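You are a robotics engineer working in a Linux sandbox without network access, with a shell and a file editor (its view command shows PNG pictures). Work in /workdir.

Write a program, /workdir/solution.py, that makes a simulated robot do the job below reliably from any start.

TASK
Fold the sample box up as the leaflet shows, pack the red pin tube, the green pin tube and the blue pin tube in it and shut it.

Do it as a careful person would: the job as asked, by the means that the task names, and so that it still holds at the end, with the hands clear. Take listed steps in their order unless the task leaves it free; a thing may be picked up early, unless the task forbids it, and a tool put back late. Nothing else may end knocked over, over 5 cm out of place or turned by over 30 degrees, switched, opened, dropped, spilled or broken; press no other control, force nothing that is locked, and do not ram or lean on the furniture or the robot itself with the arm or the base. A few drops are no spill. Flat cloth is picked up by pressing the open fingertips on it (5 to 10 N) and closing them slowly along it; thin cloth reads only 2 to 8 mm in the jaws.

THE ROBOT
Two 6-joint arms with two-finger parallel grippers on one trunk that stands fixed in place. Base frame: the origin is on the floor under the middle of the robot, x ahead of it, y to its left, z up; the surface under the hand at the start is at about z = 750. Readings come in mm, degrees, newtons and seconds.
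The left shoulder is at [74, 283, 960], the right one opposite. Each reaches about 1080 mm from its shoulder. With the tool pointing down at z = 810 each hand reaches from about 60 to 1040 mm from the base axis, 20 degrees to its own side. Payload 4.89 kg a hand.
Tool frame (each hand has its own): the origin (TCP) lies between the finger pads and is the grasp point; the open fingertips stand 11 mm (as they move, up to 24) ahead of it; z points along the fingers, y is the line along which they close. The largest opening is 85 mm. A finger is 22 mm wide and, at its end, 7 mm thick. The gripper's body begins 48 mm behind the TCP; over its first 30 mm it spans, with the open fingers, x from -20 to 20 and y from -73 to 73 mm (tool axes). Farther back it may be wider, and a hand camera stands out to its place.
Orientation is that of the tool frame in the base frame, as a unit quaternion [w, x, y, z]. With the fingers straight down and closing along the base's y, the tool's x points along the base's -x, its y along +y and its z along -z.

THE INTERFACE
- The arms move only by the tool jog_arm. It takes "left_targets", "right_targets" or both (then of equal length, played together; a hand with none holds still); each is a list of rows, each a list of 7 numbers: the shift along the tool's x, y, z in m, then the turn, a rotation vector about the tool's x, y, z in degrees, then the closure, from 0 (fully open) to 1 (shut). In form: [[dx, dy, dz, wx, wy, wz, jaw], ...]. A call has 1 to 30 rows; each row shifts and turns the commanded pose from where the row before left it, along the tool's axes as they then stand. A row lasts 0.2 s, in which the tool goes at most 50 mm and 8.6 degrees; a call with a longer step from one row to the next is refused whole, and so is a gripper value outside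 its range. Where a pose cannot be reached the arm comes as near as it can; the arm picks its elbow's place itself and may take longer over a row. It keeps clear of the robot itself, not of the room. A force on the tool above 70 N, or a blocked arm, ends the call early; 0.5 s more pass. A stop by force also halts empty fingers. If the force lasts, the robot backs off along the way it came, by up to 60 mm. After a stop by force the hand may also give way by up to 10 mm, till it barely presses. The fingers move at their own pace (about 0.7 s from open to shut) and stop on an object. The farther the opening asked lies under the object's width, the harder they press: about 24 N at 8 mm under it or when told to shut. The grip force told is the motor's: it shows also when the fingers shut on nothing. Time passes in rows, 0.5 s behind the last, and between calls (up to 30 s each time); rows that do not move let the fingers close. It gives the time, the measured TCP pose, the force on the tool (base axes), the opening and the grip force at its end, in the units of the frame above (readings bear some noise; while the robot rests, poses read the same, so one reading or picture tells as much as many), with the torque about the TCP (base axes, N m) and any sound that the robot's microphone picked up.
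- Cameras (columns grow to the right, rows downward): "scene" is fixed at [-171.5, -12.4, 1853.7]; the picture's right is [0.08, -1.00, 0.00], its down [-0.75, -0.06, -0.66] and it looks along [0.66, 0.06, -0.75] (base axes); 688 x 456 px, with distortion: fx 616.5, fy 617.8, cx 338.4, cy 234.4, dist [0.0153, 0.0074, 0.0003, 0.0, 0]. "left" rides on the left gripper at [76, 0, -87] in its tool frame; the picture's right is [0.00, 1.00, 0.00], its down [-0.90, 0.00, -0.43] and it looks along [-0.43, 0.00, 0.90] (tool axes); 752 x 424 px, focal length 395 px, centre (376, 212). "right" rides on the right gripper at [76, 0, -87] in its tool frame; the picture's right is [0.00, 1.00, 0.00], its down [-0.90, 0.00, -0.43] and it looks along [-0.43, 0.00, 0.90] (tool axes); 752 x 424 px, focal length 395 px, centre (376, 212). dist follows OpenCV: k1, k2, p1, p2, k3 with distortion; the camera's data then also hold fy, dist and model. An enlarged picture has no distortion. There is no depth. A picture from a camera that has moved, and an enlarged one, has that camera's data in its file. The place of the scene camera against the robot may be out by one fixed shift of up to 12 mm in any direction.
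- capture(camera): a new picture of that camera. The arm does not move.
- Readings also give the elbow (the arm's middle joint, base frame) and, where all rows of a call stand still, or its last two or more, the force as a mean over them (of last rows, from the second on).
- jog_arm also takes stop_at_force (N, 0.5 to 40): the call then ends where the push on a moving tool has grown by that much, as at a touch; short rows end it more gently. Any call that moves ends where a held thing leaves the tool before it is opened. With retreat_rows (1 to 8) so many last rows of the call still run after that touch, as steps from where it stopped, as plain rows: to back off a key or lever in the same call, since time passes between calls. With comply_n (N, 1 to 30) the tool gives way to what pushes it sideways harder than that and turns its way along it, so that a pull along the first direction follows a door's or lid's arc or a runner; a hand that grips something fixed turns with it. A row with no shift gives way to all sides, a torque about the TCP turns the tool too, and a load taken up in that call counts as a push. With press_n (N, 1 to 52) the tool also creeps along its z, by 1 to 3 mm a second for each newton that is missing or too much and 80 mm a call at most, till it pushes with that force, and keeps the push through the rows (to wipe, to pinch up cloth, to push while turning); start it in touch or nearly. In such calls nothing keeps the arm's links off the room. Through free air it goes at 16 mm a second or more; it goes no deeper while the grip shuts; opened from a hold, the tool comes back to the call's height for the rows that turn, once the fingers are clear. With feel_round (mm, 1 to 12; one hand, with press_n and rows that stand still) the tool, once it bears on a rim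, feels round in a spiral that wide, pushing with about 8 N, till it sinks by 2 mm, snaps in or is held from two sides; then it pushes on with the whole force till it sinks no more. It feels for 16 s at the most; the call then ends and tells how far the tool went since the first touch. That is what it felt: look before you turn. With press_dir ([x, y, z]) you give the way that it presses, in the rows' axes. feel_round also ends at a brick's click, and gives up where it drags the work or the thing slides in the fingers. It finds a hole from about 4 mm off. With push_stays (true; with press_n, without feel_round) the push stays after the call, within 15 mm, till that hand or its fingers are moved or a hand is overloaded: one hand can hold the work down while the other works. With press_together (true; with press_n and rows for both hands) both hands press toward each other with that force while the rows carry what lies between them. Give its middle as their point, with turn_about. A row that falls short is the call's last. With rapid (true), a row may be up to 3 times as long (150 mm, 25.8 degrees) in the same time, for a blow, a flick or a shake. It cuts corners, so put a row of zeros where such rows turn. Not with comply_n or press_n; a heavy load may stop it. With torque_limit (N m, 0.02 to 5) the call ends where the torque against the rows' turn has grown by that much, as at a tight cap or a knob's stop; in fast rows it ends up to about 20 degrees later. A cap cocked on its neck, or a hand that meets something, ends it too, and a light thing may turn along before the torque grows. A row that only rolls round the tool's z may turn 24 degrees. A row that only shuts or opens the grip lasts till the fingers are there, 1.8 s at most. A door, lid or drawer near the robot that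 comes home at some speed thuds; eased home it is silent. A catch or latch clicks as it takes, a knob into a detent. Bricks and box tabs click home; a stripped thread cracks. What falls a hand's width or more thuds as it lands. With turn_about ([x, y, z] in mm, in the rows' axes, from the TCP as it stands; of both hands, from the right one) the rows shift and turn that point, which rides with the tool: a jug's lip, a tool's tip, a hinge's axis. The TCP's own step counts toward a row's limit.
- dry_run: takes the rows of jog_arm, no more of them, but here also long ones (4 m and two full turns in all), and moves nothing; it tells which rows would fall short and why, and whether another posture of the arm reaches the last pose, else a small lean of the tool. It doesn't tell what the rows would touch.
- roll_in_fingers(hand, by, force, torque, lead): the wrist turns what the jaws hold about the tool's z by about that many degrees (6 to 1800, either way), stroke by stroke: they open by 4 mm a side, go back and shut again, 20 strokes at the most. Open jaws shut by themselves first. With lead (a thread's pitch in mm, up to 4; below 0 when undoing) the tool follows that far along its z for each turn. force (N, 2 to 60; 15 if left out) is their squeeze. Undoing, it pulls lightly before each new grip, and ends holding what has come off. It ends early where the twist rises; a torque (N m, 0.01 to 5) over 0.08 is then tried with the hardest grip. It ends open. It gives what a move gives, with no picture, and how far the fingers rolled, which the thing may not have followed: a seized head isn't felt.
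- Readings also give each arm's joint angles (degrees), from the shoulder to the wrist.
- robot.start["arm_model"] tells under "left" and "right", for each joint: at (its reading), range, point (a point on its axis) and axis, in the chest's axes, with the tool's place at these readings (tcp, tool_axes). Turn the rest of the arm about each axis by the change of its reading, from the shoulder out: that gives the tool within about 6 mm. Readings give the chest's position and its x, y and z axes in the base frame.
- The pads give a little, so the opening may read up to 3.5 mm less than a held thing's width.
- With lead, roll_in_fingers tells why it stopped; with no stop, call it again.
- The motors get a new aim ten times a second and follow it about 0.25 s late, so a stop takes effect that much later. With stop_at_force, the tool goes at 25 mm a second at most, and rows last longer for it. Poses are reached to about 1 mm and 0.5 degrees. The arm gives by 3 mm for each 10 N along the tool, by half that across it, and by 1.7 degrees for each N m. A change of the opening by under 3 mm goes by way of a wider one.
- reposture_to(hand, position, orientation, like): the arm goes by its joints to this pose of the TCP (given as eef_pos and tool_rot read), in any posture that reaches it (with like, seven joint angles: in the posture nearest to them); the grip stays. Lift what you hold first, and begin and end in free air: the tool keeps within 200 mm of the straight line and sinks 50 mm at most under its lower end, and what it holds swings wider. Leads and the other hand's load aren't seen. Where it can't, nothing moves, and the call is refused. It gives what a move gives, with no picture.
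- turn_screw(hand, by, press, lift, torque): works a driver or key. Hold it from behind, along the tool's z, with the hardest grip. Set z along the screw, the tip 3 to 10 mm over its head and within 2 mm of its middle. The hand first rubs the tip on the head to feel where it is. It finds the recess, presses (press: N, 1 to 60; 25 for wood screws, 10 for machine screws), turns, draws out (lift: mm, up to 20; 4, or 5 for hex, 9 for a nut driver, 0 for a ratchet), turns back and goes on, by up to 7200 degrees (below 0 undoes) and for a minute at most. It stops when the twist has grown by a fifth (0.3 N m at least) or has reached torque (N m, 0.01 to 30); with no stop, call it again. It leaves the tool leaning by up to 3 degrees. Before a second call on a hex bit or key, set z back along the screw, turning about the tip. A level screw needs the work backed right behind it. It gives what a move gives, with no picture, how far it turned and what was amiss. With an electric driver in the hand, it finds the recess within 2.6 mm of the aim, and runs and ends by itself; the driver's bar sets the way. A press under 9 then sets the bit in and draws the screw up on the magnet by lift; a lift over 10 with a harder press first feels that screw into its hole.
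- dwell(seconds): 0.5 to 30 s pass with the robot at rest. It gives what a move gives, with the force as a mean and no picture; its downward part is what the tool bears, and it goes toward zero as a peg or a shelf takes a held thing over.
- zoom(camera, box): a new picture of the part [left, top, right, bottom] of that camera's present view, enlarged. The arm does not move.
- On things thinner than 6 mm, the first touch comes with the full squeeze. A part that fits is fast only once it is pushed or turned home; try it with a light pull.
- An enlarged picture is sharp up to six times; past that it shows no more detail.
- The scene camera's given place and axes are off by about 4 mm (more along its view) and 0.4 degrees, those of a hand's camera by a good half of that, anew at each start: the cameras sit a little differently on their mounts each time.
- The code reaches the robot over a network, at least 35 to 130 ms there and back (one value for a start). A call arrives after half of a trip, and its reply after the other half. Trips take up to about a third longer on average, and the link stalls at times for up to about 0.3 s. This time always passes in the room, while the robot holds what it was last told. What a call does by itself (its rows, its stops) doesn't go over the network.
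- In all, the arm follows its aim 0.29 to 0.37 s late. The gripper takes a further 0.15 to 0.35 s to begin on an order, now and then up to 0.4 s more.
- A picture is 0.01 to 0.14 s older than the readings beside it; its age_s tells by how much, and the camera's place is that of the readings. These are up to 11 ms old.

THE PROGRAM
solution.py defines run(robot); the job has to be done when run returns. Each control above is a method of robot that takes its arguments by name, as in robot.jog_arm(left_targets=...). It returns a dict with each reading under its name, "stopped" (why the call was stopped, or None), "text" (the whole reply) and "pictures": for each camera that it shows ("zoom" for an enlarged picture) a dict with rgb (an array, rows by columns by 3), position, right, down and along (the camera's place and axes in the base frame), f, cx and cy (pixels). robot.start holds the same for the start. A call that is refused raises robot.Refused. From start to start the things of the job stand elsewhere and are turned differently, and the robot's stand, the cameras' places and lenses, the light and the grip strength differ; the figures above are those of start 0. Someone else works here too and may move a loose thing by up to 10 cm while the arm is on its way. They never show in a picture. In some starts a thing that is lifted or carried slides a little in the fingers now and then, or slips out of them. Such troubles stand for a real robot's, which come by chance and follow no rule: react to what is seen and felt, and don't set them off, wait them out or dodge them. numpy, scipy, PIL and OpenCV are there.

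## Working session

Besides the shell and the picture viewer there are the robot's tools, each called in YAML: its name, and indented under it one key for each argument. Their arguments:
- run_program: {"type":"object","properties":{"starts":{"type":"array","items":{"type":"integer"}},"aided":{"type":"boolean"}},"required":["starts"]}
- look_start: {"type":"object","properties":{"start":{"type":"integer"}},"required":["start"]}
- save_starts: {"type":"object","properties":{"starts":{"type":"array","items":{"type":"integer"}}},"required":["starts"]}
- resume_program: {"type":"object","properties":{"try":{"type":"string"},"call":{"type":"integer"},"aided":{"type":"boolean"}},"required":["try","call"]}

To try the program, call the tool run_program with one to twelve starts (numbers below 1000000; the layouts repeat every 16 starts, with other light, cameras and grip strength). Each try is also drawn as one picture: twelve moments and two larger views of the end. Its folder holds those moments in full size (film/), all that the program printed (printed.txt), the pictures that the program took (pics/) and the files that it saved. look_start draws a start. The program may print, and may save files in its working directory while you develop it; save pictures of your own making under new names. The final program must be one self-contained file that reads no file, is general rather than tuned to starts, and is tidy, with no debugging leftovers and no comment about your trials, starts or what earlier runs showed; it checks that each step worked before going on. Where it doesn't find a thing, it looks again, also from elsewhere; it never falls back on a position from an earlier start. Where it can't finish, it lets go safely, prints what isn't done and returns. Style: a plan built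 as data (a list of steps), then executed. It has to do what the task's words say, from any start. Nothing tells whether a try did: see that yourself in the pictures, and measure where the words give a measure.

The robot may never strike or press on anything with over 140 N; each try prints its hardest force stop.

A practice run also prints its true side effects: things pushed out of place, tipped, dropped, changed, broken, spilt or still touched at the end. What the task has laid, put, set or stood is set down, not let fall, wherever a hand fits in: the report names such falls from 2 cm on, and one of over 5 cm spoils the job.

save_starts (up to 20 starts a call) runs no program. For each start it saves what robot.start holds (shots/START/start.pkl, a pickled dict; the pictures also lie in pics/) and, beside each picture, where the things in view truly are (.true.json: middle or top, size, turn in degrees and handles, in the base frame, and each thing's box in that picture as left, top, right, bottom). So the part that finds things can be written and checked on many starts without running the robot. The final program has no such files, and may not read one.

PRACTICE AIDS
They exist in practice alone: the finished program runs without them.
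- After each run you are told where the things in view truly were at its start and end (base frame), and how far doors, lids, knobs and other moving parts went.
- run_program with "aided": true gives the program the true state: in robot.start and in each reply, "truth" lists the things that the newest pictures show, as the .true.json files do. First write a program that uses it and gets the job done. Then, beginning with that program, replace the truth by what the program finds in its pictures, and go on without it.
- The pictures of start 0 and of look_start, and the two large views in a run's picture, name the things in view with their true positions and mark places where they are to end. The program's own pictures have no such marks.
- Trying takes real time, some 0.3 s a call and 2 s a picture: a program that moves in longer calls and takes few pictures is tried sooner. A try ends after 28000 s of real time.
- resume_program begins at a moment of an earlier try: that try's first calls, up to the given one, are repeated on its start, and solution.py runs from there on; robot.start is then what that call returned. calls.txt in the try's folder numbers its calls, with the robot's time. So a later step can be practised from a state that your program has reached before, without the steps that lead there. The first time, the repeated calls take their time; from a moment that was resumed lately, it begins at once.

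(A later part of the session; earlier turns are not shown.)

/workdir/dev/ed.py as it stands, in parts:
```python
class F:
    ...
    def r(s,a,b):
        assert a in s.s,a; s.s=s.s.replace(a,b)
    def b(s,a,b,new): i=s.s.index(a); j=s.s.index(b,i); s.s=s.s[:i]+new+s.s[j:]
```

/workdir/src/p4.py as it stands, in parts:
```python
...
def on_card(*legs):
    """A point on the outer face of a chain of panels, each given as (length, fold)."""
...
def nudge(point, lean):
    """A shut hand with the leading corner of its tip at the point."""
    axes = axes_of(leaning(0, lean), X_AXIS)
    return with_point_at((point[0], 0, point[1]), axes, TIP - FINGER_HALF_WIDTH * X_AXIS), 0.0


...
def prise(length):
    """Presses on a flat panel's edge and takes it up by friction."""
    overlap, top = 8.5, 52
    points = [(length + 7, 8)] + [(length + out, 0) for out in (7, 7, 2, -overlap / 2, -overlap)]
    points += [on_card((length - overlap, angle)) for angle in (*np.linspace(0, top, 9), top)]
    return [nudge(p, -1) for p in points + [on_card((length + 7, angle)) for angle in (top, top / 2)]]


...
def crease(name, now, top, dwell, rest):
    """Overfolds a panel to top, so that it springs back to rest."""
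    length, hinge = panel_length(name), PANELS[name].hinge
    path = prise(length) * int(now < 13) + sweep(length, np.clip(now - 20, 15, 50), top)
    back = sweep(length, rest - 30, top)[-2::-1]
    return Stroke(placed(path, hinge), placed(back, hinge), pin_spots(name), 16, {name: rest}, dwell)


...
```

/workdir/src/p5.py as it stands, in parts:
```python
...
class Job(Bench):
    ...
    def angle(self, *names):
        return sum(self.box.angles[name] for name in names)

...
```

```bash
cd /workdir; sed -n 1,330p src/p5.py
```

```text
# ---------------------------------------------------------------- the job

SURVEYS = ({"left": (640, 260, 1220), "right": (430, -130, 1220)},
           {"left": (480, 120, 1250), "right": (560, -330, 1230)},
           {"left": (620, 450, 1230), "right": (640, -60, 1200)})
# Points of the box that one of the named hands has to reach.
TRAY_REACH = ((["right"], 40, 30), (["left"], 150, -80), (["left"], 150, 90))
LID_REACH = ((["right"], 60, 150), (["left"], 0, 320), (["left", "right"], 190, 155))
FINGER_ROOM = np.array([(0, -168, 0), (163, 0, 0), (-163, 0, 0)])
TUBE_LINE = np.linspace((-TUBE_LENGTH / 2, 0, 0), (TUBE_LENGTH / 2, 0, 0), 17)
TUBE_GRIP = with_point_at(UP * 7, DOWN, TIP)
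CARRY = RIM + 6
WORK_DEPTH = 420.0
LEAST_SPARE = 5.0

Cast = namedtuple("Cast", "score worker roll hold")


def distance_between(a, b):
    return np.linalg.norm(a[:3, 3] - b[:3, 3])


def displacement(a, b):
    """How far the corners of a box have moved."""
    corners = RIMS["base"][0]
    return np.linalg.norm(carried(a.frame, corners) - carried(b.frame, corners), axis=1).max()


class Bench:
    """What is known of the scene, and how to move and look about in it."""

    def __init__(self, robot):
        self.robot, self.arms = robot, Arms(robot)
        self.mounts = {hand: np.zeros(6) for hand in SIGN}
        self.box, self.leaflet, self.tubes = None, None, {}
        self.table = None  # corners, in the leaflet's frame, of the area on which things were seen to lie
        self.box_seen = self.table_felt = False
        self.engaged = set()

    # moving

    def spare(self, hand, path):
        """The least spare to the arm's limits and to the leaflet along a path, and the spheres it sweeps."""
        postures = [posture(hand, m, gap) for m, gap in path]
        spheres = np.vstack([p.spheres for p in postures])
        if abs(np.diff([p.roll for p in postures])).max(initial=0) > 120:
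            return -np.inf, spheres
        room = self.leaflet.clearance(spheres) if self.leaflet else np.inf
        return min(room, *(p.margin for p in postures)), spheres

    def freedom(self, hand, path):
        spare, spheres = self.spare(hand, path)
        return min(spare, clearance(spheres, self.arms.spheres(OTHER[hand])))

    def best_roll(self, hand, path):
        return max(ROLLS, key=lambda roll: self.freedom(hand, placed(path, np.eye(4), roll)))

    def safe_height(self):
        return max(TABLE + RIM, self.box.points()[:, 2].max() if self.box else 0) + 55

    def route(self, hand, goal, gap, height):
        """The first free way up, across and down, else the least tight one, and the room that it leaves."""
        start = self.arms.aim[hand]
        enough = min(15, self.freedom(hand, [(start, self.arms.gap[hand])]), self.freedom(hand, [(goal, gap)])) - 3
        best = None
        for via, rise in itertools.product(([], [ASIDE[hand]]), (0, 90, 180)):
            first, last = (lifted(m, max(0, height + rise - m[2, 3])) for m in (start, goal))
            corners = [first] + via + [last, goal]
            way = [m for a, b in zip(corners, corners[1:]) for m in glide(hand, a, b)]
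            path = [(m, self.arms.gap[hand]) for m in glide(hand, start, first)] + [(m, gap) for m in [first] + way]
            room = self.freedom(hand, path)
            if best is None or room > best[1]:
                best = path, room
            if room >= enough:
                break
        return best

    def go(self, hand, goal, gap, height=None, carrying=False):
        """Travels through free air. An idle hand that is in the way steps aside first."""
        if np.allclose(self.arms.aim[hand], goal, atol=0.02, rtol=0.004) and gap == self.arms.gap[hand]:
            return
        height, other = height or self.safe_height(), OTHER[hand]
        self.engaged.add(hand)
        path, room = self.route(hand, goal, gap, height)
        if room < 12 and other not in self.engaged:
            self.go(other, ASIDE[other], self.arms.gap[other])
            path, room = self.route(hand, goal, gap, height)
        self.engaged.discard(hand)
        if room < -10:
            raise Trouble(f"no free way for the {hand} hand")
        if not self.arms.move({hand: path + path[-1:] * 2}, 25 if carrying else 48, carrying=carrying):
            raise Trouble(f"the {hand} hand was stopped on its way: {self.arms.reading['stopped']}")
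        self.arms.settle(hand)

    def land(self, hand, goal, gap, hover=40):
        """Travels to above the goal and feels its way down."""
        self.go(hand, lifted(goal, hover), gap)
        self.engaged.add(hand)
        if not self.arms.move({hand: [(goal, gap)]}, 5, stop_at_force=8):
            raise Trouble(f"the {hand} hand met something on its way down")

    def follow(self, paths, step=8, turn=8):
        if not self.arms.move(paths, step, turn):
            raise Trouble(f"a stroke was stopped: {self.arms.reading['stopped']}")

    def press(self, hand, touch, depth):
        self.land(hand, lifted(touch, 8), 0)
        self.follow({hand: [(lifted(touch, -depth), 0)] * 2}, 5)
        if abs(self.arms.force(hand)[2]) < 0.5 * depth:
            raise Trouble(f"the {hand} hand found nothing to press on")

    def release(self, hand, height=35):
        self.arms.shift(hand, UP * height, 12)
        self.engaged.discard(hand)

    # looking

    def picture(self, hand):
        spheres = np.vstack([self.arms.spheres(side) for side in SIGN])
        return Picture(hand, self.robot.capture(camera=hand)["pictures"][hand], self.mounts, spheres)

    def vantage(self, hand, obstacles, swing=0):
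        """A pose from which the hand's camera sees the box past the other arm."""
        target = (self.box.middle + self.box.frame[:3, 3]) / 2

        def merit(turn):
            offset = np.array([*(230 * heading(180 - 56 * SIGN[hand] + turn)), 400])
            m = viewpoint(target, offset, 180)
            spare, spheres = self.spare(hand, [(m, OPEN)])
            sight = np.c_[target + np.outer((0.4, 0.6, 0.8), offset), np.zeros(3)]
            room = min(spare, clearance(spheres, obstacles) - 15, 20)
            return 5 * room + min(clearance(sight, obstacles), 90) - 0.3 * abs(turn - swing), m

        return max(map(merit, range(-100, 101, 20)), key=lambda item: item[0])[1]

    def locate(self, pictures):
        """Updates the box's place and folds. Returns whether its outline fits the pictures."""
        box, share = refine_box(pictures, self.box)
        if share < 0.6:
            box, share = refine_box(pictures, search_box(pictures, self.box, 150))
        if share >= 0.6:
            self.box = box
        return share >= 0.6

    def spot_tubes(self, pictures):
        for colour in COLOURS:
            sightings = [sighting for sighting in (find_tube(p, colour) for p in pictures) if sighting]
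            if sightings and min(cost for _, cost in sightings) < 5.5:
                self.tubes[colour] = min(sightings, key=lambda sighting: sighting[1])[0]

    def look(self):
        """Looks at the box with both hands, from elsewhere too if it is not recognised."""
        self.box_seen = False
        for swing in (0, 40, -40):
            views = {"left": self.vantage("left", posture("right", ASIDE["right"]).spheres, swing)}
            views["right"] = self.vantage("right", posture("left", views["left"], OPEN).spheres, swing)
            for hand in sorted(SIGN, key=lambda hand: -self.freedom(hand, [(views[hand], OPEN)])):
                self.go(hand, views[hand], OPEN)
            for hand in SIGN:
                self.go(hand, views[hand], OPEN)
            pictures = [self.picture(hand) for hand in SIGN]
            if self.locate(pictures):
                self.box_seen = True
                return pictures
        raise Trouble("the box is not recognised")

    def overview(self, attempt):
        for hand, position in SURVEYS[attempt % len(SURVEYS)].items():
            self.go(hand, pose(position, axes_of(-UP, -X_AXIS)), OPEN)
        return [self.picture(hand) for hand in SIGN]

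    def survey(self, attempt):
        """Finds the blank, the leaflet and the tubes, and calibrates the cameras on the blank."""
        pictures = self.overview(attempt)
        rough = search_box(pictures, FLAT.at((700, 50, 0)), 350)
        self.box = refine_box(pictures, rough)[0]
        for hand, way in itertools.product(SIGN, (-1, 1)):
            toward = bearing(SHOULDER[hand] - self.box.middle)
            views = [viewpoint(self.box.middle, (*(back * heading(toward) + 90 * heading(behind)), 380), behind)
                     for behind in toward + way * np.arange(75, 0, -15) for back in (70, 140, 210)]
            self.go(OTHER[hand], ASIDE[OTHER[hand]], OPEN)
            self.go(hand, max(views, key=lambda m: min(self.freedom(hand, [(m, OPEN)]), 15)), OPEN)
            pictures.append(self.picture(hand))
        self.box = refine_box(pictures, self.box, calibrate=True)[0]
        pictures += self.look()
        self.box = refine_box(pictures, self.box, calibrate=True)[0]
        self.leaflet = find_leaflet(pictures, self.box)
        self.spot_tubes(pictures)
        if self.leaflet:
            foot = [(x * self.leaflet.half, -self.leaflet.DEPTH / 2, 0) for x in (-1, 1)]
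            things = [self.box.points()] + [carried(tube, TUBE_LINE) for tube in self.tubes.values()]
            points = np.vstack([foot, seen_from(self.leaflet.frame, np.vstack(things))])[:, :2]
            self.table = points.min(0), points.max(0)

    def feel_table(self, attempt):
        """Touches the table to learn how far it reaches toward the robot."""
        things = cKDTree(np.vstack([self.box.points()] + [carried(tube, TUBE_LINE) for tube in self.tubes.values()]))
        for distance in np.arange(WORK_DEPTH, self.table[1][1], -35):
            spots = carried(self.leaflet.frame, [(u, distance, 0) for u in range(-150, 151, 30)])
            touch = standing(spots[things.query(spots)[0].argmax()], axes_of(-UP, -X_AXIS))
            hand = max(SIGN, key=lambda side: posture(side, touch).margin)
            self.land(hand, lifted(touch, 8), 0)
            self.arms.move({hand: [(lifted(touch, -10), 0)]}, 3, stop_at_force=5)
            touched = self.arms.measured(hand)[2, 3] > touch[2, 3] - 5
            self.release(hand)
            if touched:
                self.table[1][1] = distance
                break
        self.table_felt = True

    def surveyed(self):
        return self.box_seen and self.table is not None and len(self.tubes) == len(COLOURS)


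class Job(Bench):
    """The actions of the plan and their checks."""

    def __init__(self, robot):
        super().__init__(robot)
        self.sides = ("left side", "right side")
        self.packed = {}

    def angle(self, *names):
        return sum(self.box.angles[name] for name in names)

    # two-handed strokes

    def cast(self, stroke):
        """Chooses the working hand, its roll and the pinning hand's pose that leave the most room."""
        frame, height = self.box.frame, self.safe_height()
        card = np.vstack([self.box.raised_points(), self.box.folded(stroke.folds).raised_points()])
        holds = [(frame @ m, tilt) for m, tilt in leaning_poses(stroke.spots, (15, 27, 40))]
        holds = [(m, tilt) for m, tilt in holds if hand_distance(lifted(m, 10 * (m[2, 3] > TABLE + RIM)), card) > 7.5]
        path = placed(some(stroke.path, 14) + stroke.back[-1:], frame)
        above = [(lifted(m, max(0, height - m[2, 3])), gap) for m, gap in (path[0], path[-1])]
        best = Cast(-np.inf, None, None, None)
        for worker in SIGN:
            pins = [(m, tilt, *self.spare(OTHER[worker], [(m, 0), (lifted(m, 70), 0)])) for m, tilt in holds]
            for roll in ROLLS:
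                spare, swept = self.spare(worker, placed(above[:1] + path + above[1:], np.eye(4), roll))
                for hold, tilt, hold_spare, spheres in pins:
                    if min(spare, hold_spare) > LEAST_SPARE:
                        room = clearance(spheres[:len(spheres) // 2], swept)
                        score = min(room, 40) + min(room, 5) + 0.3 * min(spare, hold_spare, 30) - 0.3 * tilt
                        if room > -8 and score > best.score:
                            best = Cast(score, worker, roll, hold)
        return best

    def pin(self, stroke):
        """Pins the box, makes sure of its place, and brings the other hand to the start of the stroke."""
        _, worker, roll, hold = self.cast(stroke)
        if worker is None:
            raise Trouble("the fold is out of reach")
        view, expected = self.vantage(worker, posture(OTHER[worker], hold).spheres), self.box
        self.go(worker, view, OPEN)
        self.press(OTHER[worker], hold, stroke.press)
        self.go(worker, view, OPEN)
        self.confirm(worker, expected)
        start, gap = placed(stroke.path, self.box.frame, roll)[0]
        self.land(worker, start, gap, 25)
        return worker, roll

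    def confirm(self, hand, expected):
        box, share = refine_box([self.picture(hand)], expected)
        if share < 0.5 or displacement(box, expected) > 10:
            raise Trouble("the box is not where it was")
        if displacement(box, expected) > 2:
            self.box = expected.at(box.place)

    def perform(self, stroke):
        worker, roll = self.pin(stroke)
        frame, self.box = self.box.frame, self.box.folded(stroke.folds)
        self.follow({worker: placed(stroke.path, frame, roll)})
        if stroke.dwell:
            self.arms.wait(stroke.dwell)
        if stroke.back:
            self.follow({worker: placed(stroke.back, frame, roll)}, 15)
        self.go(worker, self.vantage(worker, self.arms.spheres(OTHER[worker])), OPEN)
        self.release(OTHER[worker])

    def side_stroke(self, name, attempt=0):
        return crease(name, self.angle(name), 148 + 8 * attempt * (self.angle(name) > 50), 15, 83)

    def fold_side(self, index, attempt):
        if index == attempt == 0:
            self.sides = sorted(self.sides, key=lambda name: -self.cast(self.side_stroke(name)).score)
        self.clear_away(carried(self.box.frame @ PANELS[self.sides[index]].hinge, [(45, 0, 0), (67, 0, 0)]))
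        self.perform(self.side_stroke(self.sides[index], attempt))

    def fold_ear(self, name, attempt):
        self.perform(swing_ear(name, min(175, (155 if "front" in name else 170) + 10 * attempt)))

    def front_wall(self):
        return self.angle("front wall"), self.angle("wall top", "inner wall")

    def lock_front_wall(self, attempt):
        """Rolls the wall over and pinches it; the tabs click home as the other hand presses on its ridge."""
        stroke = gather_front_wall(*self.front_wall())
        worker, roll = self.pin(stroke)
        holder, frame = OTHER[worker], self.box.frame
        path = placed(stroke.path, frame, roll)
        pinch, self.arms.clicks = path[-1][0], 0
        self.box = self.box.folded({"front wall": 90, "wall top": 90, "inner wall": 90})
        self.follow({worker: path + [(pinch, 0)] * 6})
        self.release(holder)
        spots = [(x, RIDGE, RIM + 5) for x in (-78, 78)]
        ridge = max((frame @ m for m, _ in leaning_poses(spots, (32,))),
                    key=lambda m: min(self.freedom(holder, [(m, 0), (lifted(m, 50), 0)]), 10)
                    - 30 * abs(m[:3, 2] @ frame[:3, 1]))
        self.press(holder, ridge, 22)
        for gap in (9, 0, 9, 12):
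            if self.arms.clicks < 2:
                self.arms.grip(worker, gap)
                self.arms.wait(1)
        self.release(holder, 40)
        self.go(holder, ASIDE[holder], 0)
        self.arms.grip(worker, 60)
        self.release(worker, 70)

    # moving the box

    def reach(self, box, needs):
        return min(max(posture(hand, box.frame @ pose((x, y, 24), DOWN)).reach for hand in hands)
                   for hands, x, y in needs)

    def stations(self, needs):
        """Places along the leaflet's foot, with the lid to the left, the handiest first."""
        (left, _), (right, front) = self.table
        yaw = bearing(self.leaflet.frame[:2, 0]) - 90
        grid = itertools.product(np.arange(left + 110, right - 110, 15), np.arange(180, max(front - 95, 181), 20))
```

```bash
cd /workdir; sed -n 330,630p src/p5.py; cat src/t_dev.py; cat dev/ed.py dev/l dev/f
```

```text
        grid = itertools.product(np.arange(left + 110, right - 110, 15), np.arange(180, max(front - 95, 181), 20))
        boxes = [(self.box.at((*carried(self.leaflet.frame, (u, v, 0))[:2], yaw)), u, v) for u, v in grid]
        boxes.sort(key=lambda item: 0.1 * (abs(item[2] - 245) - item[1]) - min(self.reach(item[0], needs), 50))
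        return [box for box, _, _ in boxes]

    def at_station(self, needs):
        _, distance, _ = seen_from(self.leaflet.frame, self.box.frame[:3, 3])
        skew = wrap(self.box.place[2] + 90 - bearing(self.leaflet.frame[:2, 0]))
        return abs(skew) < 10 and distance > 172 and self.reach(self.box, needs) > 10

    def journey(self, goal, turn):
        """Places of the box on its way to the goal, kept off the leaflet while it turns."""
        boxes = []
        for share in np.linspace(0, 1, 6 + int(abs(turn) / 6)):
            middle = self.box.middle + (goal.middle - self.box.middle) * min(1, 2 * share)
            box = self.box.centred(middle, self.box.place[2] + turn * share)
            lack = min(20, 100 * share) - seen_from(self.leaflet.frame, box.points())[:, 1].min()
            boxes.append(box.centred(middle + self.leaflet.frame[:3, 1] * max(0, lack) * (share > 0), box.place[2]))
        return boxes

    def haul(self, goal, grips):
        """The hand, grip and journey with the most spare that take the box to the goal by one of its walls."""
        turn, options = wrap(goal.place[2] - self.box.place[2]), []
        for turn in [turn] + [turn - 360 * np.sign(turn)] * int(abs(turn) > 110):
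            boxes = self.journey(goal, turn)
            for hand, grip, roll in itertools.product(SIGN, grips, ROLLS):
                path = [(box.frame @ grip @ roll, 35) for box in boxes]
                spare = self.spare(hand, placed(path[:1], pose(UP * 60)) + path)[0]
                options.append((min(spare, 30) - 0.01 * abs(turn), hand, grip @ roll, boxes))
        return max(options, key=lambda option: option[0])

    def drag(self, hand, grip, boxes, gap, lift):
        self.go(OTHER[hand], ASIDE[OTHER[hand]], OPEN)
        self.land(hand, boxes[0].frame @ grip, gap + 22)
        self.arms.grip(hand, gap)
        self.box = boxes[-1]
        self.follow({hand: [(lifted(box.frame @ grip, lift), gap) for box in boxes] + [(self.box.frame @ grip, gap)]},
                    15, 6)
        self.arms.grip(hand, gap + 18)
        self.release(hand, 50)

    def bring_blank(self, attempt):
        grips = [PANELS[name].hinge @ with_point_at((1, 0, 14), axes_of(-UP, Y_AXIS), TIP)
                 for name in self.sides if self.angle(name) > 65]
        for goal in self.stations(TRAY_REACH)[:60]:
            spare, hand, grip, boxes = self.haul(goal, grips)
            zone = np.vstack([box.points() for box in boxes] + [carried(goal.frame, FINGER_ROOM)])
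            if spare > LEAST_SPARE and self.parking(zone) is not None:
                if not self.clear_away(zone):
                    self.drag(hand, grip, boxes, 0, 2)
                return
        raise Trouble("there is no room to work on the blank")

    def bring_tray(self, attempt):
        grips = [with_point_at((0, RIDGE, 27), DOWN, TIP)]
        for goal in self.stations(LID_REACH)[:20]:
            spare, hand, grip, boxes = self.haul(goal, grips)
            if spare > LEAST_SPARE:
                return self.drag(hand, grip, boxes, 7, 0)
        raise Trouble("there is no room to work on the lid")

    # tubes

    def parking(self, zone):
        """New places for the tubes that lie in a zone, or None if the table has no room for them."""
        zone, places, moves = cKDTree(zone[:, :2]), dict(self.tubes), {}
        low, high = self.table[0] + 20, self.table[1] - 20
        in_the_way = [colour for colour, tube in places.items()
                      if zone.query(carried(tube, TUBE_LINE)[:, :2])[0].min() < 28]
        if not in_the_way:
            return moves
        spots = [planar(u, v, yaw) for yaw in (0, 90) for u, v in itertools.product(
            *(np.arange(a + half, b - half, 12) for a, b, half in zip(low, high, heading(yaw) * TUBE_LENGTH / 2)))]
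        spots = [self.leaflet.frame @ spot for spot in spots]
        lines = np.array([carried(spot, TUBE_LINE) for spot in spots])
        rooms = zone.query(lines[..., :2], distance_upper_bound=200)[0].min(1).clip(0, 120)
        for colour in in_the_way:
            others = cKDTree(np.vstack([carried(m, TUBE_LINE) for c, m in places.items() if c != colour] + [UP]))
            free = np.flatnonzero((rooms > 42) & (others.query(lines)[0].min(1) > 47))
            free = sorted(free, key=lambda i: 0.3 * distance_between(spots[i], places[colour]) - rooms[i])
            spot = next((spots[i] for i in free if self.leaflet.clearance(np.c_[lines[i], np.zeros(17)]) > 40
                         and self.carrier(places[colour], spots[i])[0] > 15), None)
            if spot is None:
                return None
            places[colour] = moves[colour] = spot
        return moves

    def clear_away(self, zone):
        """Moves the tubes out of a zone. Returns whether there were any."""
        moves = self.parking(zone)
        if moves is None:
            raise Trouble("there is no room to lay the tubes aside")
        for colour, spot in moves.items():
            hand, grip = self.pick(colour, spot)
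            self.lay(hand, grip, spot, 36)
            self.tubes[colour] = self.arms.aim[hand] @ np.linalg.inv(grip)
            self.tubes[colour][2, 3] = TABLE
            self.inspect(hand, colour)
        return bool(moves)

    def carrier(self, tube, place):
        """The spare, hand and grip with which a tube is best taken to a place."""
        options = []
        for hand, roll in itertools.product(SIGN, ROLLS):
            ends = [self.spare(hand, [(lifted(m @ TUBE_GRIP @ roll, z), 40) for z in (0, 90)])[0]
                    for m in (tube, place, place @ ROLLS[1])]
            twist = abs(posture(hand, tube @ TUBE_GRIP @ roll).roll)
            options.append((min(ends[0], max(ends[1:]), 40) - 0.01 * twist, hand, TUBE_GRIP @ roll))
        return max(options, key=lambda option: option[0] - 3 * SIGN[option[1]])

    def inspect(self, hand, colour):
        """Looks at a tube from close above, following it if it is not where it was."""
        for attempt in range(6):
            if colour not in self.tubes:
                self.spot_tubes(self.overview(attempt))
                continue
            tube = self.tubes.pop(colour)
            hovers = [lifted(tube @ TUBE_GRIP @ roll @ pose(X_AXIS * 25), 90) for roll in ROLLS]
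            self.go(hand, min(hovers, key=lambda m: abs(posture(hand, m).roll)), OPEN)
            picture = self.picture(hand)
            sighting = find_tube(picture, colour)
            if sighting and cKDTree(self.box.points()).query(sighting[0][:3, 3])[0] < 8:
                sighting = find_tube(picture, colour, TABLE + CARD)
            if sighting:
                self.tubes[colour] = sighting[0]
                if distance_between(sighting[0], tube) < 15:
                    return sighting[0]
        raise Trouble(f"the {colour} tube is not found")

    def pick(self, colour, place):
        hand = self.carrier(self.tubes[colour], place)[1] if colour in self.tubes else "right"
        tube = self.inspect(hand, colour)
        spare, hand, grip = self.carrier(tube, place)
        if spare < 0:
            raise Trouble(f"the {colour} tube is out of reach")
        self.land(hand, tube @ grip, 36 if tube[2, 3] == TABLE else 25, 30)
        self.arms.grip(hand, 0)
        self.follow({hand: [(lifted(tube @ grip, TABLE + CARRY - tube[2, 3]), 0)] * 2}, 10)
        if not self.holds_tube(hand):
            raise Trouble(f"the {colour} tube is not in the hand")
        return hand, grip

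    def holds_tube(self, hand):
        return self.arms.gap[hand] == 0 and abs(self.arms.opening(hand) - TUBE_WIDTH) < 5

    def lay(self, hand, grip, place, gap):
        goals = [place @ roll @ grip for roll in ROLLS]
        now = posture(hand, self.arms.aim[hand]).roll
        goal = max(goals, key=lambda m: min(self.spare(hand, [(m, gap)])[0], 15)
                   - 0.01 * abs(posture(hand, m).roll - now))
        above = lifted(goal, TABLE + CARRY - place[2, 3])
        self.go(hand, above, 0, above[2, 3], carrying=True)
        if not self.holds_tube(hand):
            raise Trouble("a tube slipped out of the hand")
        self.engaged.add(hand)
        self.arms.move({hand: [(lifted(goal, -0.5), 0)]}, 5, stop_at_force=8)
        if self.arms.measured(hand)[2, 3] > goal[2, 3] + 12:
            raise Trouble("a tube met something on its way down")
        self.arms.grip(hand, gap)
        self.release(hand, 50)

    def pack(self, colour, attempt):
        self.packed.pop(colour, None)
        lane = (-20, 8, 35)[len(self.packed)]
        hand, grip = self.pick(colour, self.box.frame @ planar(0, lane, z=CARD))
        self.lay(hand, grip, self.box.frame @ planar(0, lane, z=CARD), 24)
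        self.tubes[colour] = self.box.frame @ planar(0, lane, z=CARD)
        self.packed[colour] = np.linalg.inv(self.box.frame) @ self.inspect(hand, colour)

    def is_packed(self, colour):
        if colour not in self.packed:
            return False
        x, y, _ = abs(carried(self.packed[colour], TUBE_LINE)).max(0)
        return x < TUBE_LENGTH / 2 + 4.5 and y < HALF_WIDTH - TUBE_WIDTH / 2

    # the lid

    def tuck_lid(self, attempt):
        """One hand holds the lid ajar, the other bends the flap in behind the front wall, and both go down."""
        stroke = bring_lid_over()
        rear, roll = self.pin(stroke)
        front, hinge = OTHER[rear], self.box.frame @ BACK

        def lid(*path):
            return placed(path, hinge, roll)

        def flap(*path):
            return placed(path, hinge, front_roll)

        self.follow({rear: placed(stroke.path, self.box.frame, roll)}, 15)
        self.release(front, 25)
        self.arms.shift(front, -80 * hinge[:3, 0], 25)
        self.follow({rear: lid(tip_lid(90, 46, 70), tip_lid(90, 56, 70), straddle_lid(27, 3), straddle_lid(20))})
        self.box = self.box.folded({"back wall": 90, "lid": 70})
        front_roll = self.best_roll(front, placed([bend_flap(14, 110)], hinge))
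        self.land(front, *flap(bend_flap(22, 45, (-25, 10)))[0], 20)
        self.follow({front: flap(*(bend_flap(22, angle) for angle in (45, 55, 70, 85, 95, 110, 110)))}, 5)
        self.box = self.box.folded({"back wall": 88, "lid": 92, "flap": 88})
        self.follow({rear: lid(straddle_lid(16), straddle_lid(10), straddle_lid(10), straddle_lid(3)),
                     front: flap(bend_flap(19, 110), bend_flap(14, 110), bend_flap(14, 110),
                                 bend_flap(14, 110, (-4, 0)))}, 3, 2)
        self.follow({front: flap(bend_flap(14, 110, (-30, 3)))}, 5)
        self.follow({rear: lid(straddle_lid(-3))}, 3, 2)
        self.follow({rear: [(self.arms.aim[rear] @ pose(UP * -back), OPEN) for back in (15, 30)]}, 3)
        self.engaged.clear()
        self.go(rear, ASIDE[rear], OPEN)
        self.press(front, flap(*placed([nudge((70, RIM + CARD), 12)], ROLLS[1]))[0][0], 4)
        self.arms.wait(10)
        self.release(front)

    def is_shut(self):
        return abs(self.angle("back wall", "lid") - 180) < 5 and self.angle("back wall") > 80 and self.angle("flap") > 70

    # letting go

    def let_go(self):
        """Sets down what a hand holds and lifts both hands off the work."""
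        for hand in SIGN:
            if self.arms.aim[hand][2, 3] < self.safe_height():
                if self.arms.opening(hand) > self.arms.gap[hand] + 1:
                    self.arms.grip(hand, self.arms.opening(hand) + 10)
                self.release(hand, 50)
        self.engaged.clear()

    def withdraw(self):
        for hand in SIGN:
            self.go(hand, ASIDE[hand], OPEN)


Step = namedtuple("Step", "name action done tries", defaults=(3,))


def build_plan(job):
    """Each step's action is given the number of its attempt and is repeated until its check holds."""
    def folded(least, *names):
        return lambda: job.angle(*names) >= least

    def side(index, which):
        return Step(f"fold up the {which} side", partial(job.fold_side, index),
                    lambda: job.angle(job.sides[index]) >= 76)

    def lid_panel(name, top, dwell, rest, least):
        def fold(attempt):
            more = attempt * (job.angle(name) > rest / 2)
            job.perform(crease(name, job.angle(name), min(180, top + 10 * more), dwell + 3 * more, rest))

        return Step(f"fold up the {name}", fold, folded(least, name), 4)

    return [
        Step("find the blank, the leaflet and the tubes", job.survey, job.surveyed),
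        Step("feel how far the table reaches", job.feel_table, lambda: job.table_felt),
        side(0, "first"),
        Step("lay the blank within reach of both hands", job.bring_blank, partial(job.at_station, TRAY_REACH), 6),
        side(1, "second"),
        *(Step(f"fold in the {name}", partial(job.fold_ear, name), folded(65, name))
          for name in PANELS if name.endswith("ear")),
        *(Step(f"straighten the {name}", lambda n, name=name: job.perform(straighten(name, 1 + 2 * n)),
               folded(76, name)) for name in job.sides),
        Step("prise up the inner wall", lambda n: job.perform(prise_inner_wall()),
             folded(13, "front wall", "wall top", "inner wall"), 4),
        Step("roll the front wall over the ears", lambda n: job.perform(roll_front_wall(*job.front_wall())),
             folded(115, "front wall", "wall top", "inner wall")),
        Step("lock the front wall's tabs", job.lock_front_wall,
             folded(250, "front wall", "wall top", "inner wall"), 4),
        *(Step(f"pack the {colour} pin tube", partial(job.pack, colour), partial(job.is_packed, colour), 5)
          for colour in COLOURS),
        Step("bring the lid within reach of both hands", job.bring_tray, partial(job.at_station, LID_REACH)),
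        lid_panel("left wing", 180, 1, 95, 88),
        lid_panel("right wing", 180, 1, 95, 88),
        lid_panel("flap", 108, 0, 52, 42),
        Step("raise the lid", lambda n: job.perform(raise_lid()), folded(45, "back wall", "lid")),
        Step("shut the lid with its wings and flap inside", job.tuck_lid, job.is_shut, 3)]


def carry_out(job, step):
    for attempt in range(step.tries):
        if job.box_seen and step.done():
            return True
        for action in (partial(step.action, attempt), job.look):
            try:
                action()
            except (Trouble, job.robot.Refused) as trouble:
                print(f"{step.name}: {trouble}")
                job.let_go()
    return job.box_seen and step.done()


def run(robot):
    job = Job(robot)
    plan = build_plan(job)
    while plan and carry_out(job, plan[0]):
        print("done:", plan.pop(0).name)
    for step in plan:
        print("not done:", step.name)
    job.withdraw()


import pickle,sys,time,traceback
np.set_printoptions(precision=1, suppress=True, linewidth=200)
SHORT=lambda n:''.join(w[0] for w in n.split()).upper()
def brief(a): return ' '.join(f'{SHORT(n)}{v:.0f}' for n,v in a.items() if abs(v)>1.5)
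class Proxy:
    def __init__(s,r): s.r=r; s.n=RESUME['call'] if RESUME else 0; s.Refused=r.Refused; s.start=r.start; s.truth={}; s.fresh={}; s.t=0
    def __getattr__(s,name):
        def call(**kw):
            s.n+=1; r=getattr(s.r,name)(**kw); s.t=r.get('time') or s.t
            if r.get('truth') is not None and r.get('pictures'):
                s.fresh={t['name'].replace('sample box ','').replace('lid wing','wing').replace('lid flap','flap'):t for t in r['truth']}; s.truth.update(s.fresh)
            if r.get('stopped'): print('   !',s.n,r['stopped'][:110],[r.get(h+'_force') for h in SIGN])
            for l in r['text'].splitlines():
                if l.startswith('heard') or 'short' in l and 'joints allow' not in l: print('   >',s.n,l[:150])
            return r
        return call
    def angles(s): return {n:s.truth[n]['now'] for n in PANELS if n in s.truth and 'now' in s.truth[n]}
    def place(s):
        b=s.truth.get('sample box'); return b and np.array([*b['centre'][:2],b['yaw']])
_Job=Job
class Job(_Job):
    shots=[]; states=[]
    def picture(s,hand):
        p=super().picture(hand); r=s.robot
        s.shots.append(dict(call=r.n,hand=hand,nominal=p.nominal,focal=p.focal,centre=p.centre,spheres=np.vstack([s.arms.spheres(h) for h in SIGN]),aim=dict(s.arms.aim),gap=dict(s.arms.gap),truth=dict(r.truth),fresh=list(r.fresh),box=s.box and tuple(s.box),why=sys._getframe(1).f_code.co_name+'/'+sys._getframe(2).f_code.co_name,step=STEP[0]))
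        return p
    def peek(s,tag='',half=170):
        r=s.robot
        if not hasattr(s,'sc'): s.sc=r.capture(camera='scene')['pictures']['scene']
        p=s.sc; d=s.box.frame[:3,3]+UP*30-p['position']; z=d@p['along']; u=p['f']*(d@p['right'])/z+p['cx']; v=p['f']*(d@p['down'])/z+p['cy']; w=p['f']*half/z
        r.zoom(camera='scene',box=[int(max(0,u-w)),int(max(0,v-w*.66)),int(min(687,u+w)),int(min(455,v+w*.66))])
        print('   peek',r.n,tag,brief({n:v for n,v in r.angles().items() if n in r.fresh}),r.place(),[s.arms.force(h).round().tolist() for h in SIGN],[s.arms.opening(h) for h in SIGN])
    def locate(s,pictures):
        r=s.robot
        if TRUE_FOLDS: s.box=s.box.folded({n:(v if abs(v)>1.5 else 0) for n,v in r.angles().items()})
        t0=time.process_time(); ok=super().locate(pictures)
        print(f'   look {r.n} t{r.t:.0f}',ok,s.box.place,brief(s.box.angles),f'cpu{time.process_time()-t0:.1f}')
        if r.truth: print('      err',wrap(s.box.place-r.place()),' '.join(f'{SHORT(n)}{v:.0f}({s.box.angles[n]-v:+.0f})' for n,v in r.angles().items() if abs(s.box.angles[n]-v)>4))
        return ok
    def follow(s,paths,step=8,turn=8):
        if not (PEEK and STEP[0].startswith(tuple(PEEK.split(',')))): return super().follow(paths,step,turn)
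        n=max(map(len,paths.values()))
        if n<3: return super().follow(paths,step,turn)
        k=2 if n>2 else 3
        for i in range(0,n,k): super().follow({h:p[i:i+k] or p[-1:] for h,p in paths.items()},step,turn); s.peek(f'{i+k}/{n}')
    def cast(s,stroke):
        c=super().cast(stroke)
        if c.worker: print('   cast',round(c.score),c.worker,seen_from(s.box.frame,carried(c.hold,TIP)).round(),'lean',round(wrap(bearing(-c.hold[:2,2])-s.box.place[2])),round(np.degrees(np.arccos(-c.hold[2,2]))))
        return c
    def inspect(s,hand,colour):
        m=super().inspect(hand,colour); t=s.robot.truth.get(colour+' pin tube')
        print('   tube',s.robot.n,colour,m[:3,3],round(bearing(m[:2,0])),'in box',seen_from(s.box.frame,m[:3,3])[:2],t and ('err',seen_from(m,t['centre']),round(wrap(bearing(m[:2,0])-t['yaw']+180),1)))
        return m
STEP=['']
_carry=carry_out
def carry_out(job,step):
    STEP[0]=step.name
    if RESUME and not RESUME.get('on'):
        if step.name!=RESUME['step']: return True
        RESUME['on']=True; st=pickle.loads(RESUME['state'])
        job.mounts.update(st['mounts']); job.box=Box(*st['box']); job.leaflet=Leaflet.__new__(Leaflet); job.leaflet.__dict__=st['leaflet']; job.__dict__.update(st['rest']); job.box_seen=True
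    if STOP and step.name.startswith(STOP): raise SystemExit
    print('##',job.robot.n,step.name)
    if job.leaflet: job.states.append(dict(call=job.robot.n,step=step.name,state=pickle.dumps(dict(mounts=job.mounts,box=tuple(job.box),leaflet=job.leaflet.__dict__,rest={k:v for k,v in job.__dict__.items() if k not in ('robot','arms','mounts','box','leaflet','sc')}))))
    JOB[:]=[job]
    return _carry(job,step)
_run=run; JOB=[]
def run(robot):
    out=sys.stdout; sys.stdout=open('log.txt','w')
    try: _run(Proxy(robot))
    except SystemExit: pass
    except Exception: print(traceback.format_exc())
    sys.stdout.close(); sys.stdout=out
    pickle.dump(dict(shots=Job.shots,states=Job.states,mounts=JOB and JOB[0].mounts),open('data.pkl','wb'))
class F:
    def __init__(s,n): s.n=f'/workdir/src/{n}.py'; s.s=open(s.n).read()
    def __enter__(s): return s
    def __exit__(s,*a):
        if a[0] is None: open(s.n,'w').write(s.s)
    def r(s,a,b):
        assert a in s.s,a; s.s=s.s.replace(a,b)
    def b(s,a,b,new): i=s.s.index(a); j=s.s.index(b,i); s.s=s.s[:i]+new+s.s[j:]
#!/usr/bin/env python3
import sys,glob,re
d=sorted(glob.glob('/workdir/runs/'+sys.argv[1]))[-1]; t=open(d+'/log.txt').read()
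t=re.sub(r'\n      err',' err',t); t=re.sub(r'(?m)^(not )?done:.*\n','',t); t=re.sub(r'np.float64|array| cpu0\.\d|True ','',t); t=re.sub(r' +',' ',t).replace('[ ','[').replace('. ',' ').replace('.]',']')
if len(sys.argv)>2: t=t[max(0,t.find(sys.argv[2])-8):]
if len(sys.argv)>3: t=t[:t.find(sys.argv[3])]
print('\n'.join(l[:200] for l in t.splitlines()))
#!/bin/bash
/workdir/dev/l "$@" | sed -E 's/ ?[RL](S|FE|BE)-?[0-9]+//g; s/\.0//g' | cut -c1-140
```

```bash
cd /workdir; ls runs | tail -20; nproc; free -g
```

```text
033_start9
034_start0
034_start1
034_start10
034_start12
034_start15
034_start2
034_start3
034_start4
035_start0
035_start10
035_start2
036_start2
036_start5
037_start14
037_start2
037_start6
037_start7
037_start8
038_start2
2
               total        used        free      shared  buff/cache   available
Mem:               3           0           3           0           0           3
Swap:              0           0           0
```

```bash
cd /workdir/dev; cat > /tmp/e.py <<'EOF'
import sys; sys.path.insert(0,'/workdir/dev')
from ed import F
with F('p4') as f:
    f.b('def prise(length):','def sweep','''def prise(length, overlap):
    """Presses on a flat panel's edge and takes it up by friction."""
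    angles = (0, 0, 0, 2, 4, 6, 9, 12, 16, 20, 25, 30, 37, 44, 52, 52)
    points = [(length + 7, 8)] + [(length + out, 0) for out in (7, 7, 7, 2, -overlap / 2, -overlap)]
    points += [on_card((length - overlap, angle)) for angle in angles]
    return [nudge(p, -1) for p in points + [on_card((length + 7, angles[-1] * share)) for share in (1, 0.5)]]


''')
    f.r('def crease(name, now, top, dwell, rest):','def crease(name, now, top, dwell, rest, attempt):')
    f.r('prise(length) *','prise(length, 8.5 + min(attempt, 2)) *')
with F('p5') as f:
    f.r('(self.angle(name) > 50), 15, 83)','(self.angle(name) > 50), 15, 83, attempt)')
    f.r('dwell + 3 * more, rest))','dwell + 3 * more, rest, attempt))')
EOF
python3 /tmp/e.py
sed -i "s|print(d.split('/')\[-1\],'call',R\['call'\],R\['step'\])|R['step']=A.get('as',R['step']); print(d.split('/')[-1],'call',R['call'],R['step'])|" mk
./mk true "resume=037_start7:crease the inner" "as=prise up the inner wall" stop=pack
```

```text
037_start7 call 192 prise up the inner wall
```

resume_program:
  try: "037_start7"
  call: 192
  aided: true

```text
start 7: the program ran to its end; ended at 701 s after 66 calls; force stops 0; side effects: none; picture: runs/039_start7/film.png
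truly, at the start (base frame, mm): sample box middle [779.0, 189.0, 751.0], turned -141.0 degrees; red pin tube middle [476.0, 39.0, 760.0], turned -165.0 degrees; sample box inside top [780.0, 188.0, 753.0], turned -141.0 degrees; green pin tube middle [583.0, -50.0, 760.0], turned 16.0 degrees; blue pin tube middle [650.0, -162.0, 760.0], turned -142.0 degrees; sample box inner wall middle [704.0, 283.0, 751.0], turned to 0.0 degrees (shut 90.0, open 0.0); sample box wall top middle [718.0, 266.0, 751.0], turned to -0.0 degrees (shut 90.0, open 0.0); sample box front wall middle [732.0, 249.0, 751.0], turned to -0.0 degrees (shut 90.0, open 0.0); sample box left front ear middle [821.0, 321.0, 751.0], turned to 0.0 degrees (shut 90.0, open 0.0); sample box right front ear middle [641.0, 177.0, 751.0], turned to 0.0 degrees (shut 90.0, open 0.0); sample box left side middle [870.0, 262.0, 751.0], turned to 0.0 degrees (shut 90.0, open 0.0); sample box right side middle [689.0, 117.0, 751.0], turned to 0.0 degrees (shut 90.0, open 0.0); sample box back wall middle [827.0, 130.0, 751.0], turned to -0.0 degrees (shut 90.0, open 0.0); sample box left back ear middle [916.0, 203.0, 751.0], turned to 0.0 degrees (shut 90.0, open 0.0); sample box right back ear middle [736.0, 59.0, 751.0], turned to 0.0 degrees (shut 90.0, open 0.0); sample box right lid wing middle [790.0, 7.0, 751.0], turned to 0.0 degrees (shut 90.0, open 0.0)
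truly, at the end (base frame, mm): sample box middle [695.0, 124.0, 751.0], turned -47.0 degrees; red pin tube middle [481.0, -12.0, 760.0], turned 136.0 degrees; sample box inside top [696.0, 125.0, 753.0], turned -47.0 degrees; green pin tube middle [504.0, -104.0, 760.0], turned -44.0 degrees; blue pin tube middle [650.0, -162.0, 760.0], turned -142.0 degrees; sample box left side middle [626.0, 197.0, 770.0], turned to 79.0 degrees (shut 90.0, open 0.0); sample box left back ear middle [679.0, 217.0, 774.0], turned to 92.8 degrees (shut 90.0, open 0.0); sample box left front ear middle [602.0, 142.0, 775.0], turned to 85.2 degrees (shut 90.0, open 0.0)
truly, parts that move: sample box inner wall turns from 90 (shut) to 0 (open) degrees: 0 at the start, 0 to 4.7 on the way, 4.7 at the end; sample box wall top turns from 90 (shut) to 0 (open) degrees: -0 at the start, -0 to 2.5 on the way, 2.5 at the end; sample box front wall turns from 90 (shut) to 0 (open) degrees: -0 at the start, -0 to 5.7 on the way, 5.7 at the end; sample box left front ear turns from 90 (shut) to 0 (open) degrees: 0 at the start, -17.5 to 155.3 on the way, 85.2 at the end; sample box right front ear turns from 90 (shut) to 0 (open) degrees: 0 at the start, -22.1 to 152.5 on the way, 83.8 at the end; sample box left side turns from 90 (shut) to 0 (open) degrees: 0 at the start, 0 to 142 on the way, 79 at the end; sample box right side turns from 90 (shut) to 0 (open) degrees: 0 at the start, 0 to 143.7 on the way, 79.6 at the end; sample box back wall turns from 90 (shut) to 0 (open) degrees: -0 at the start, -0.1 to 0.3 on the way, 0.1 at the end
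```

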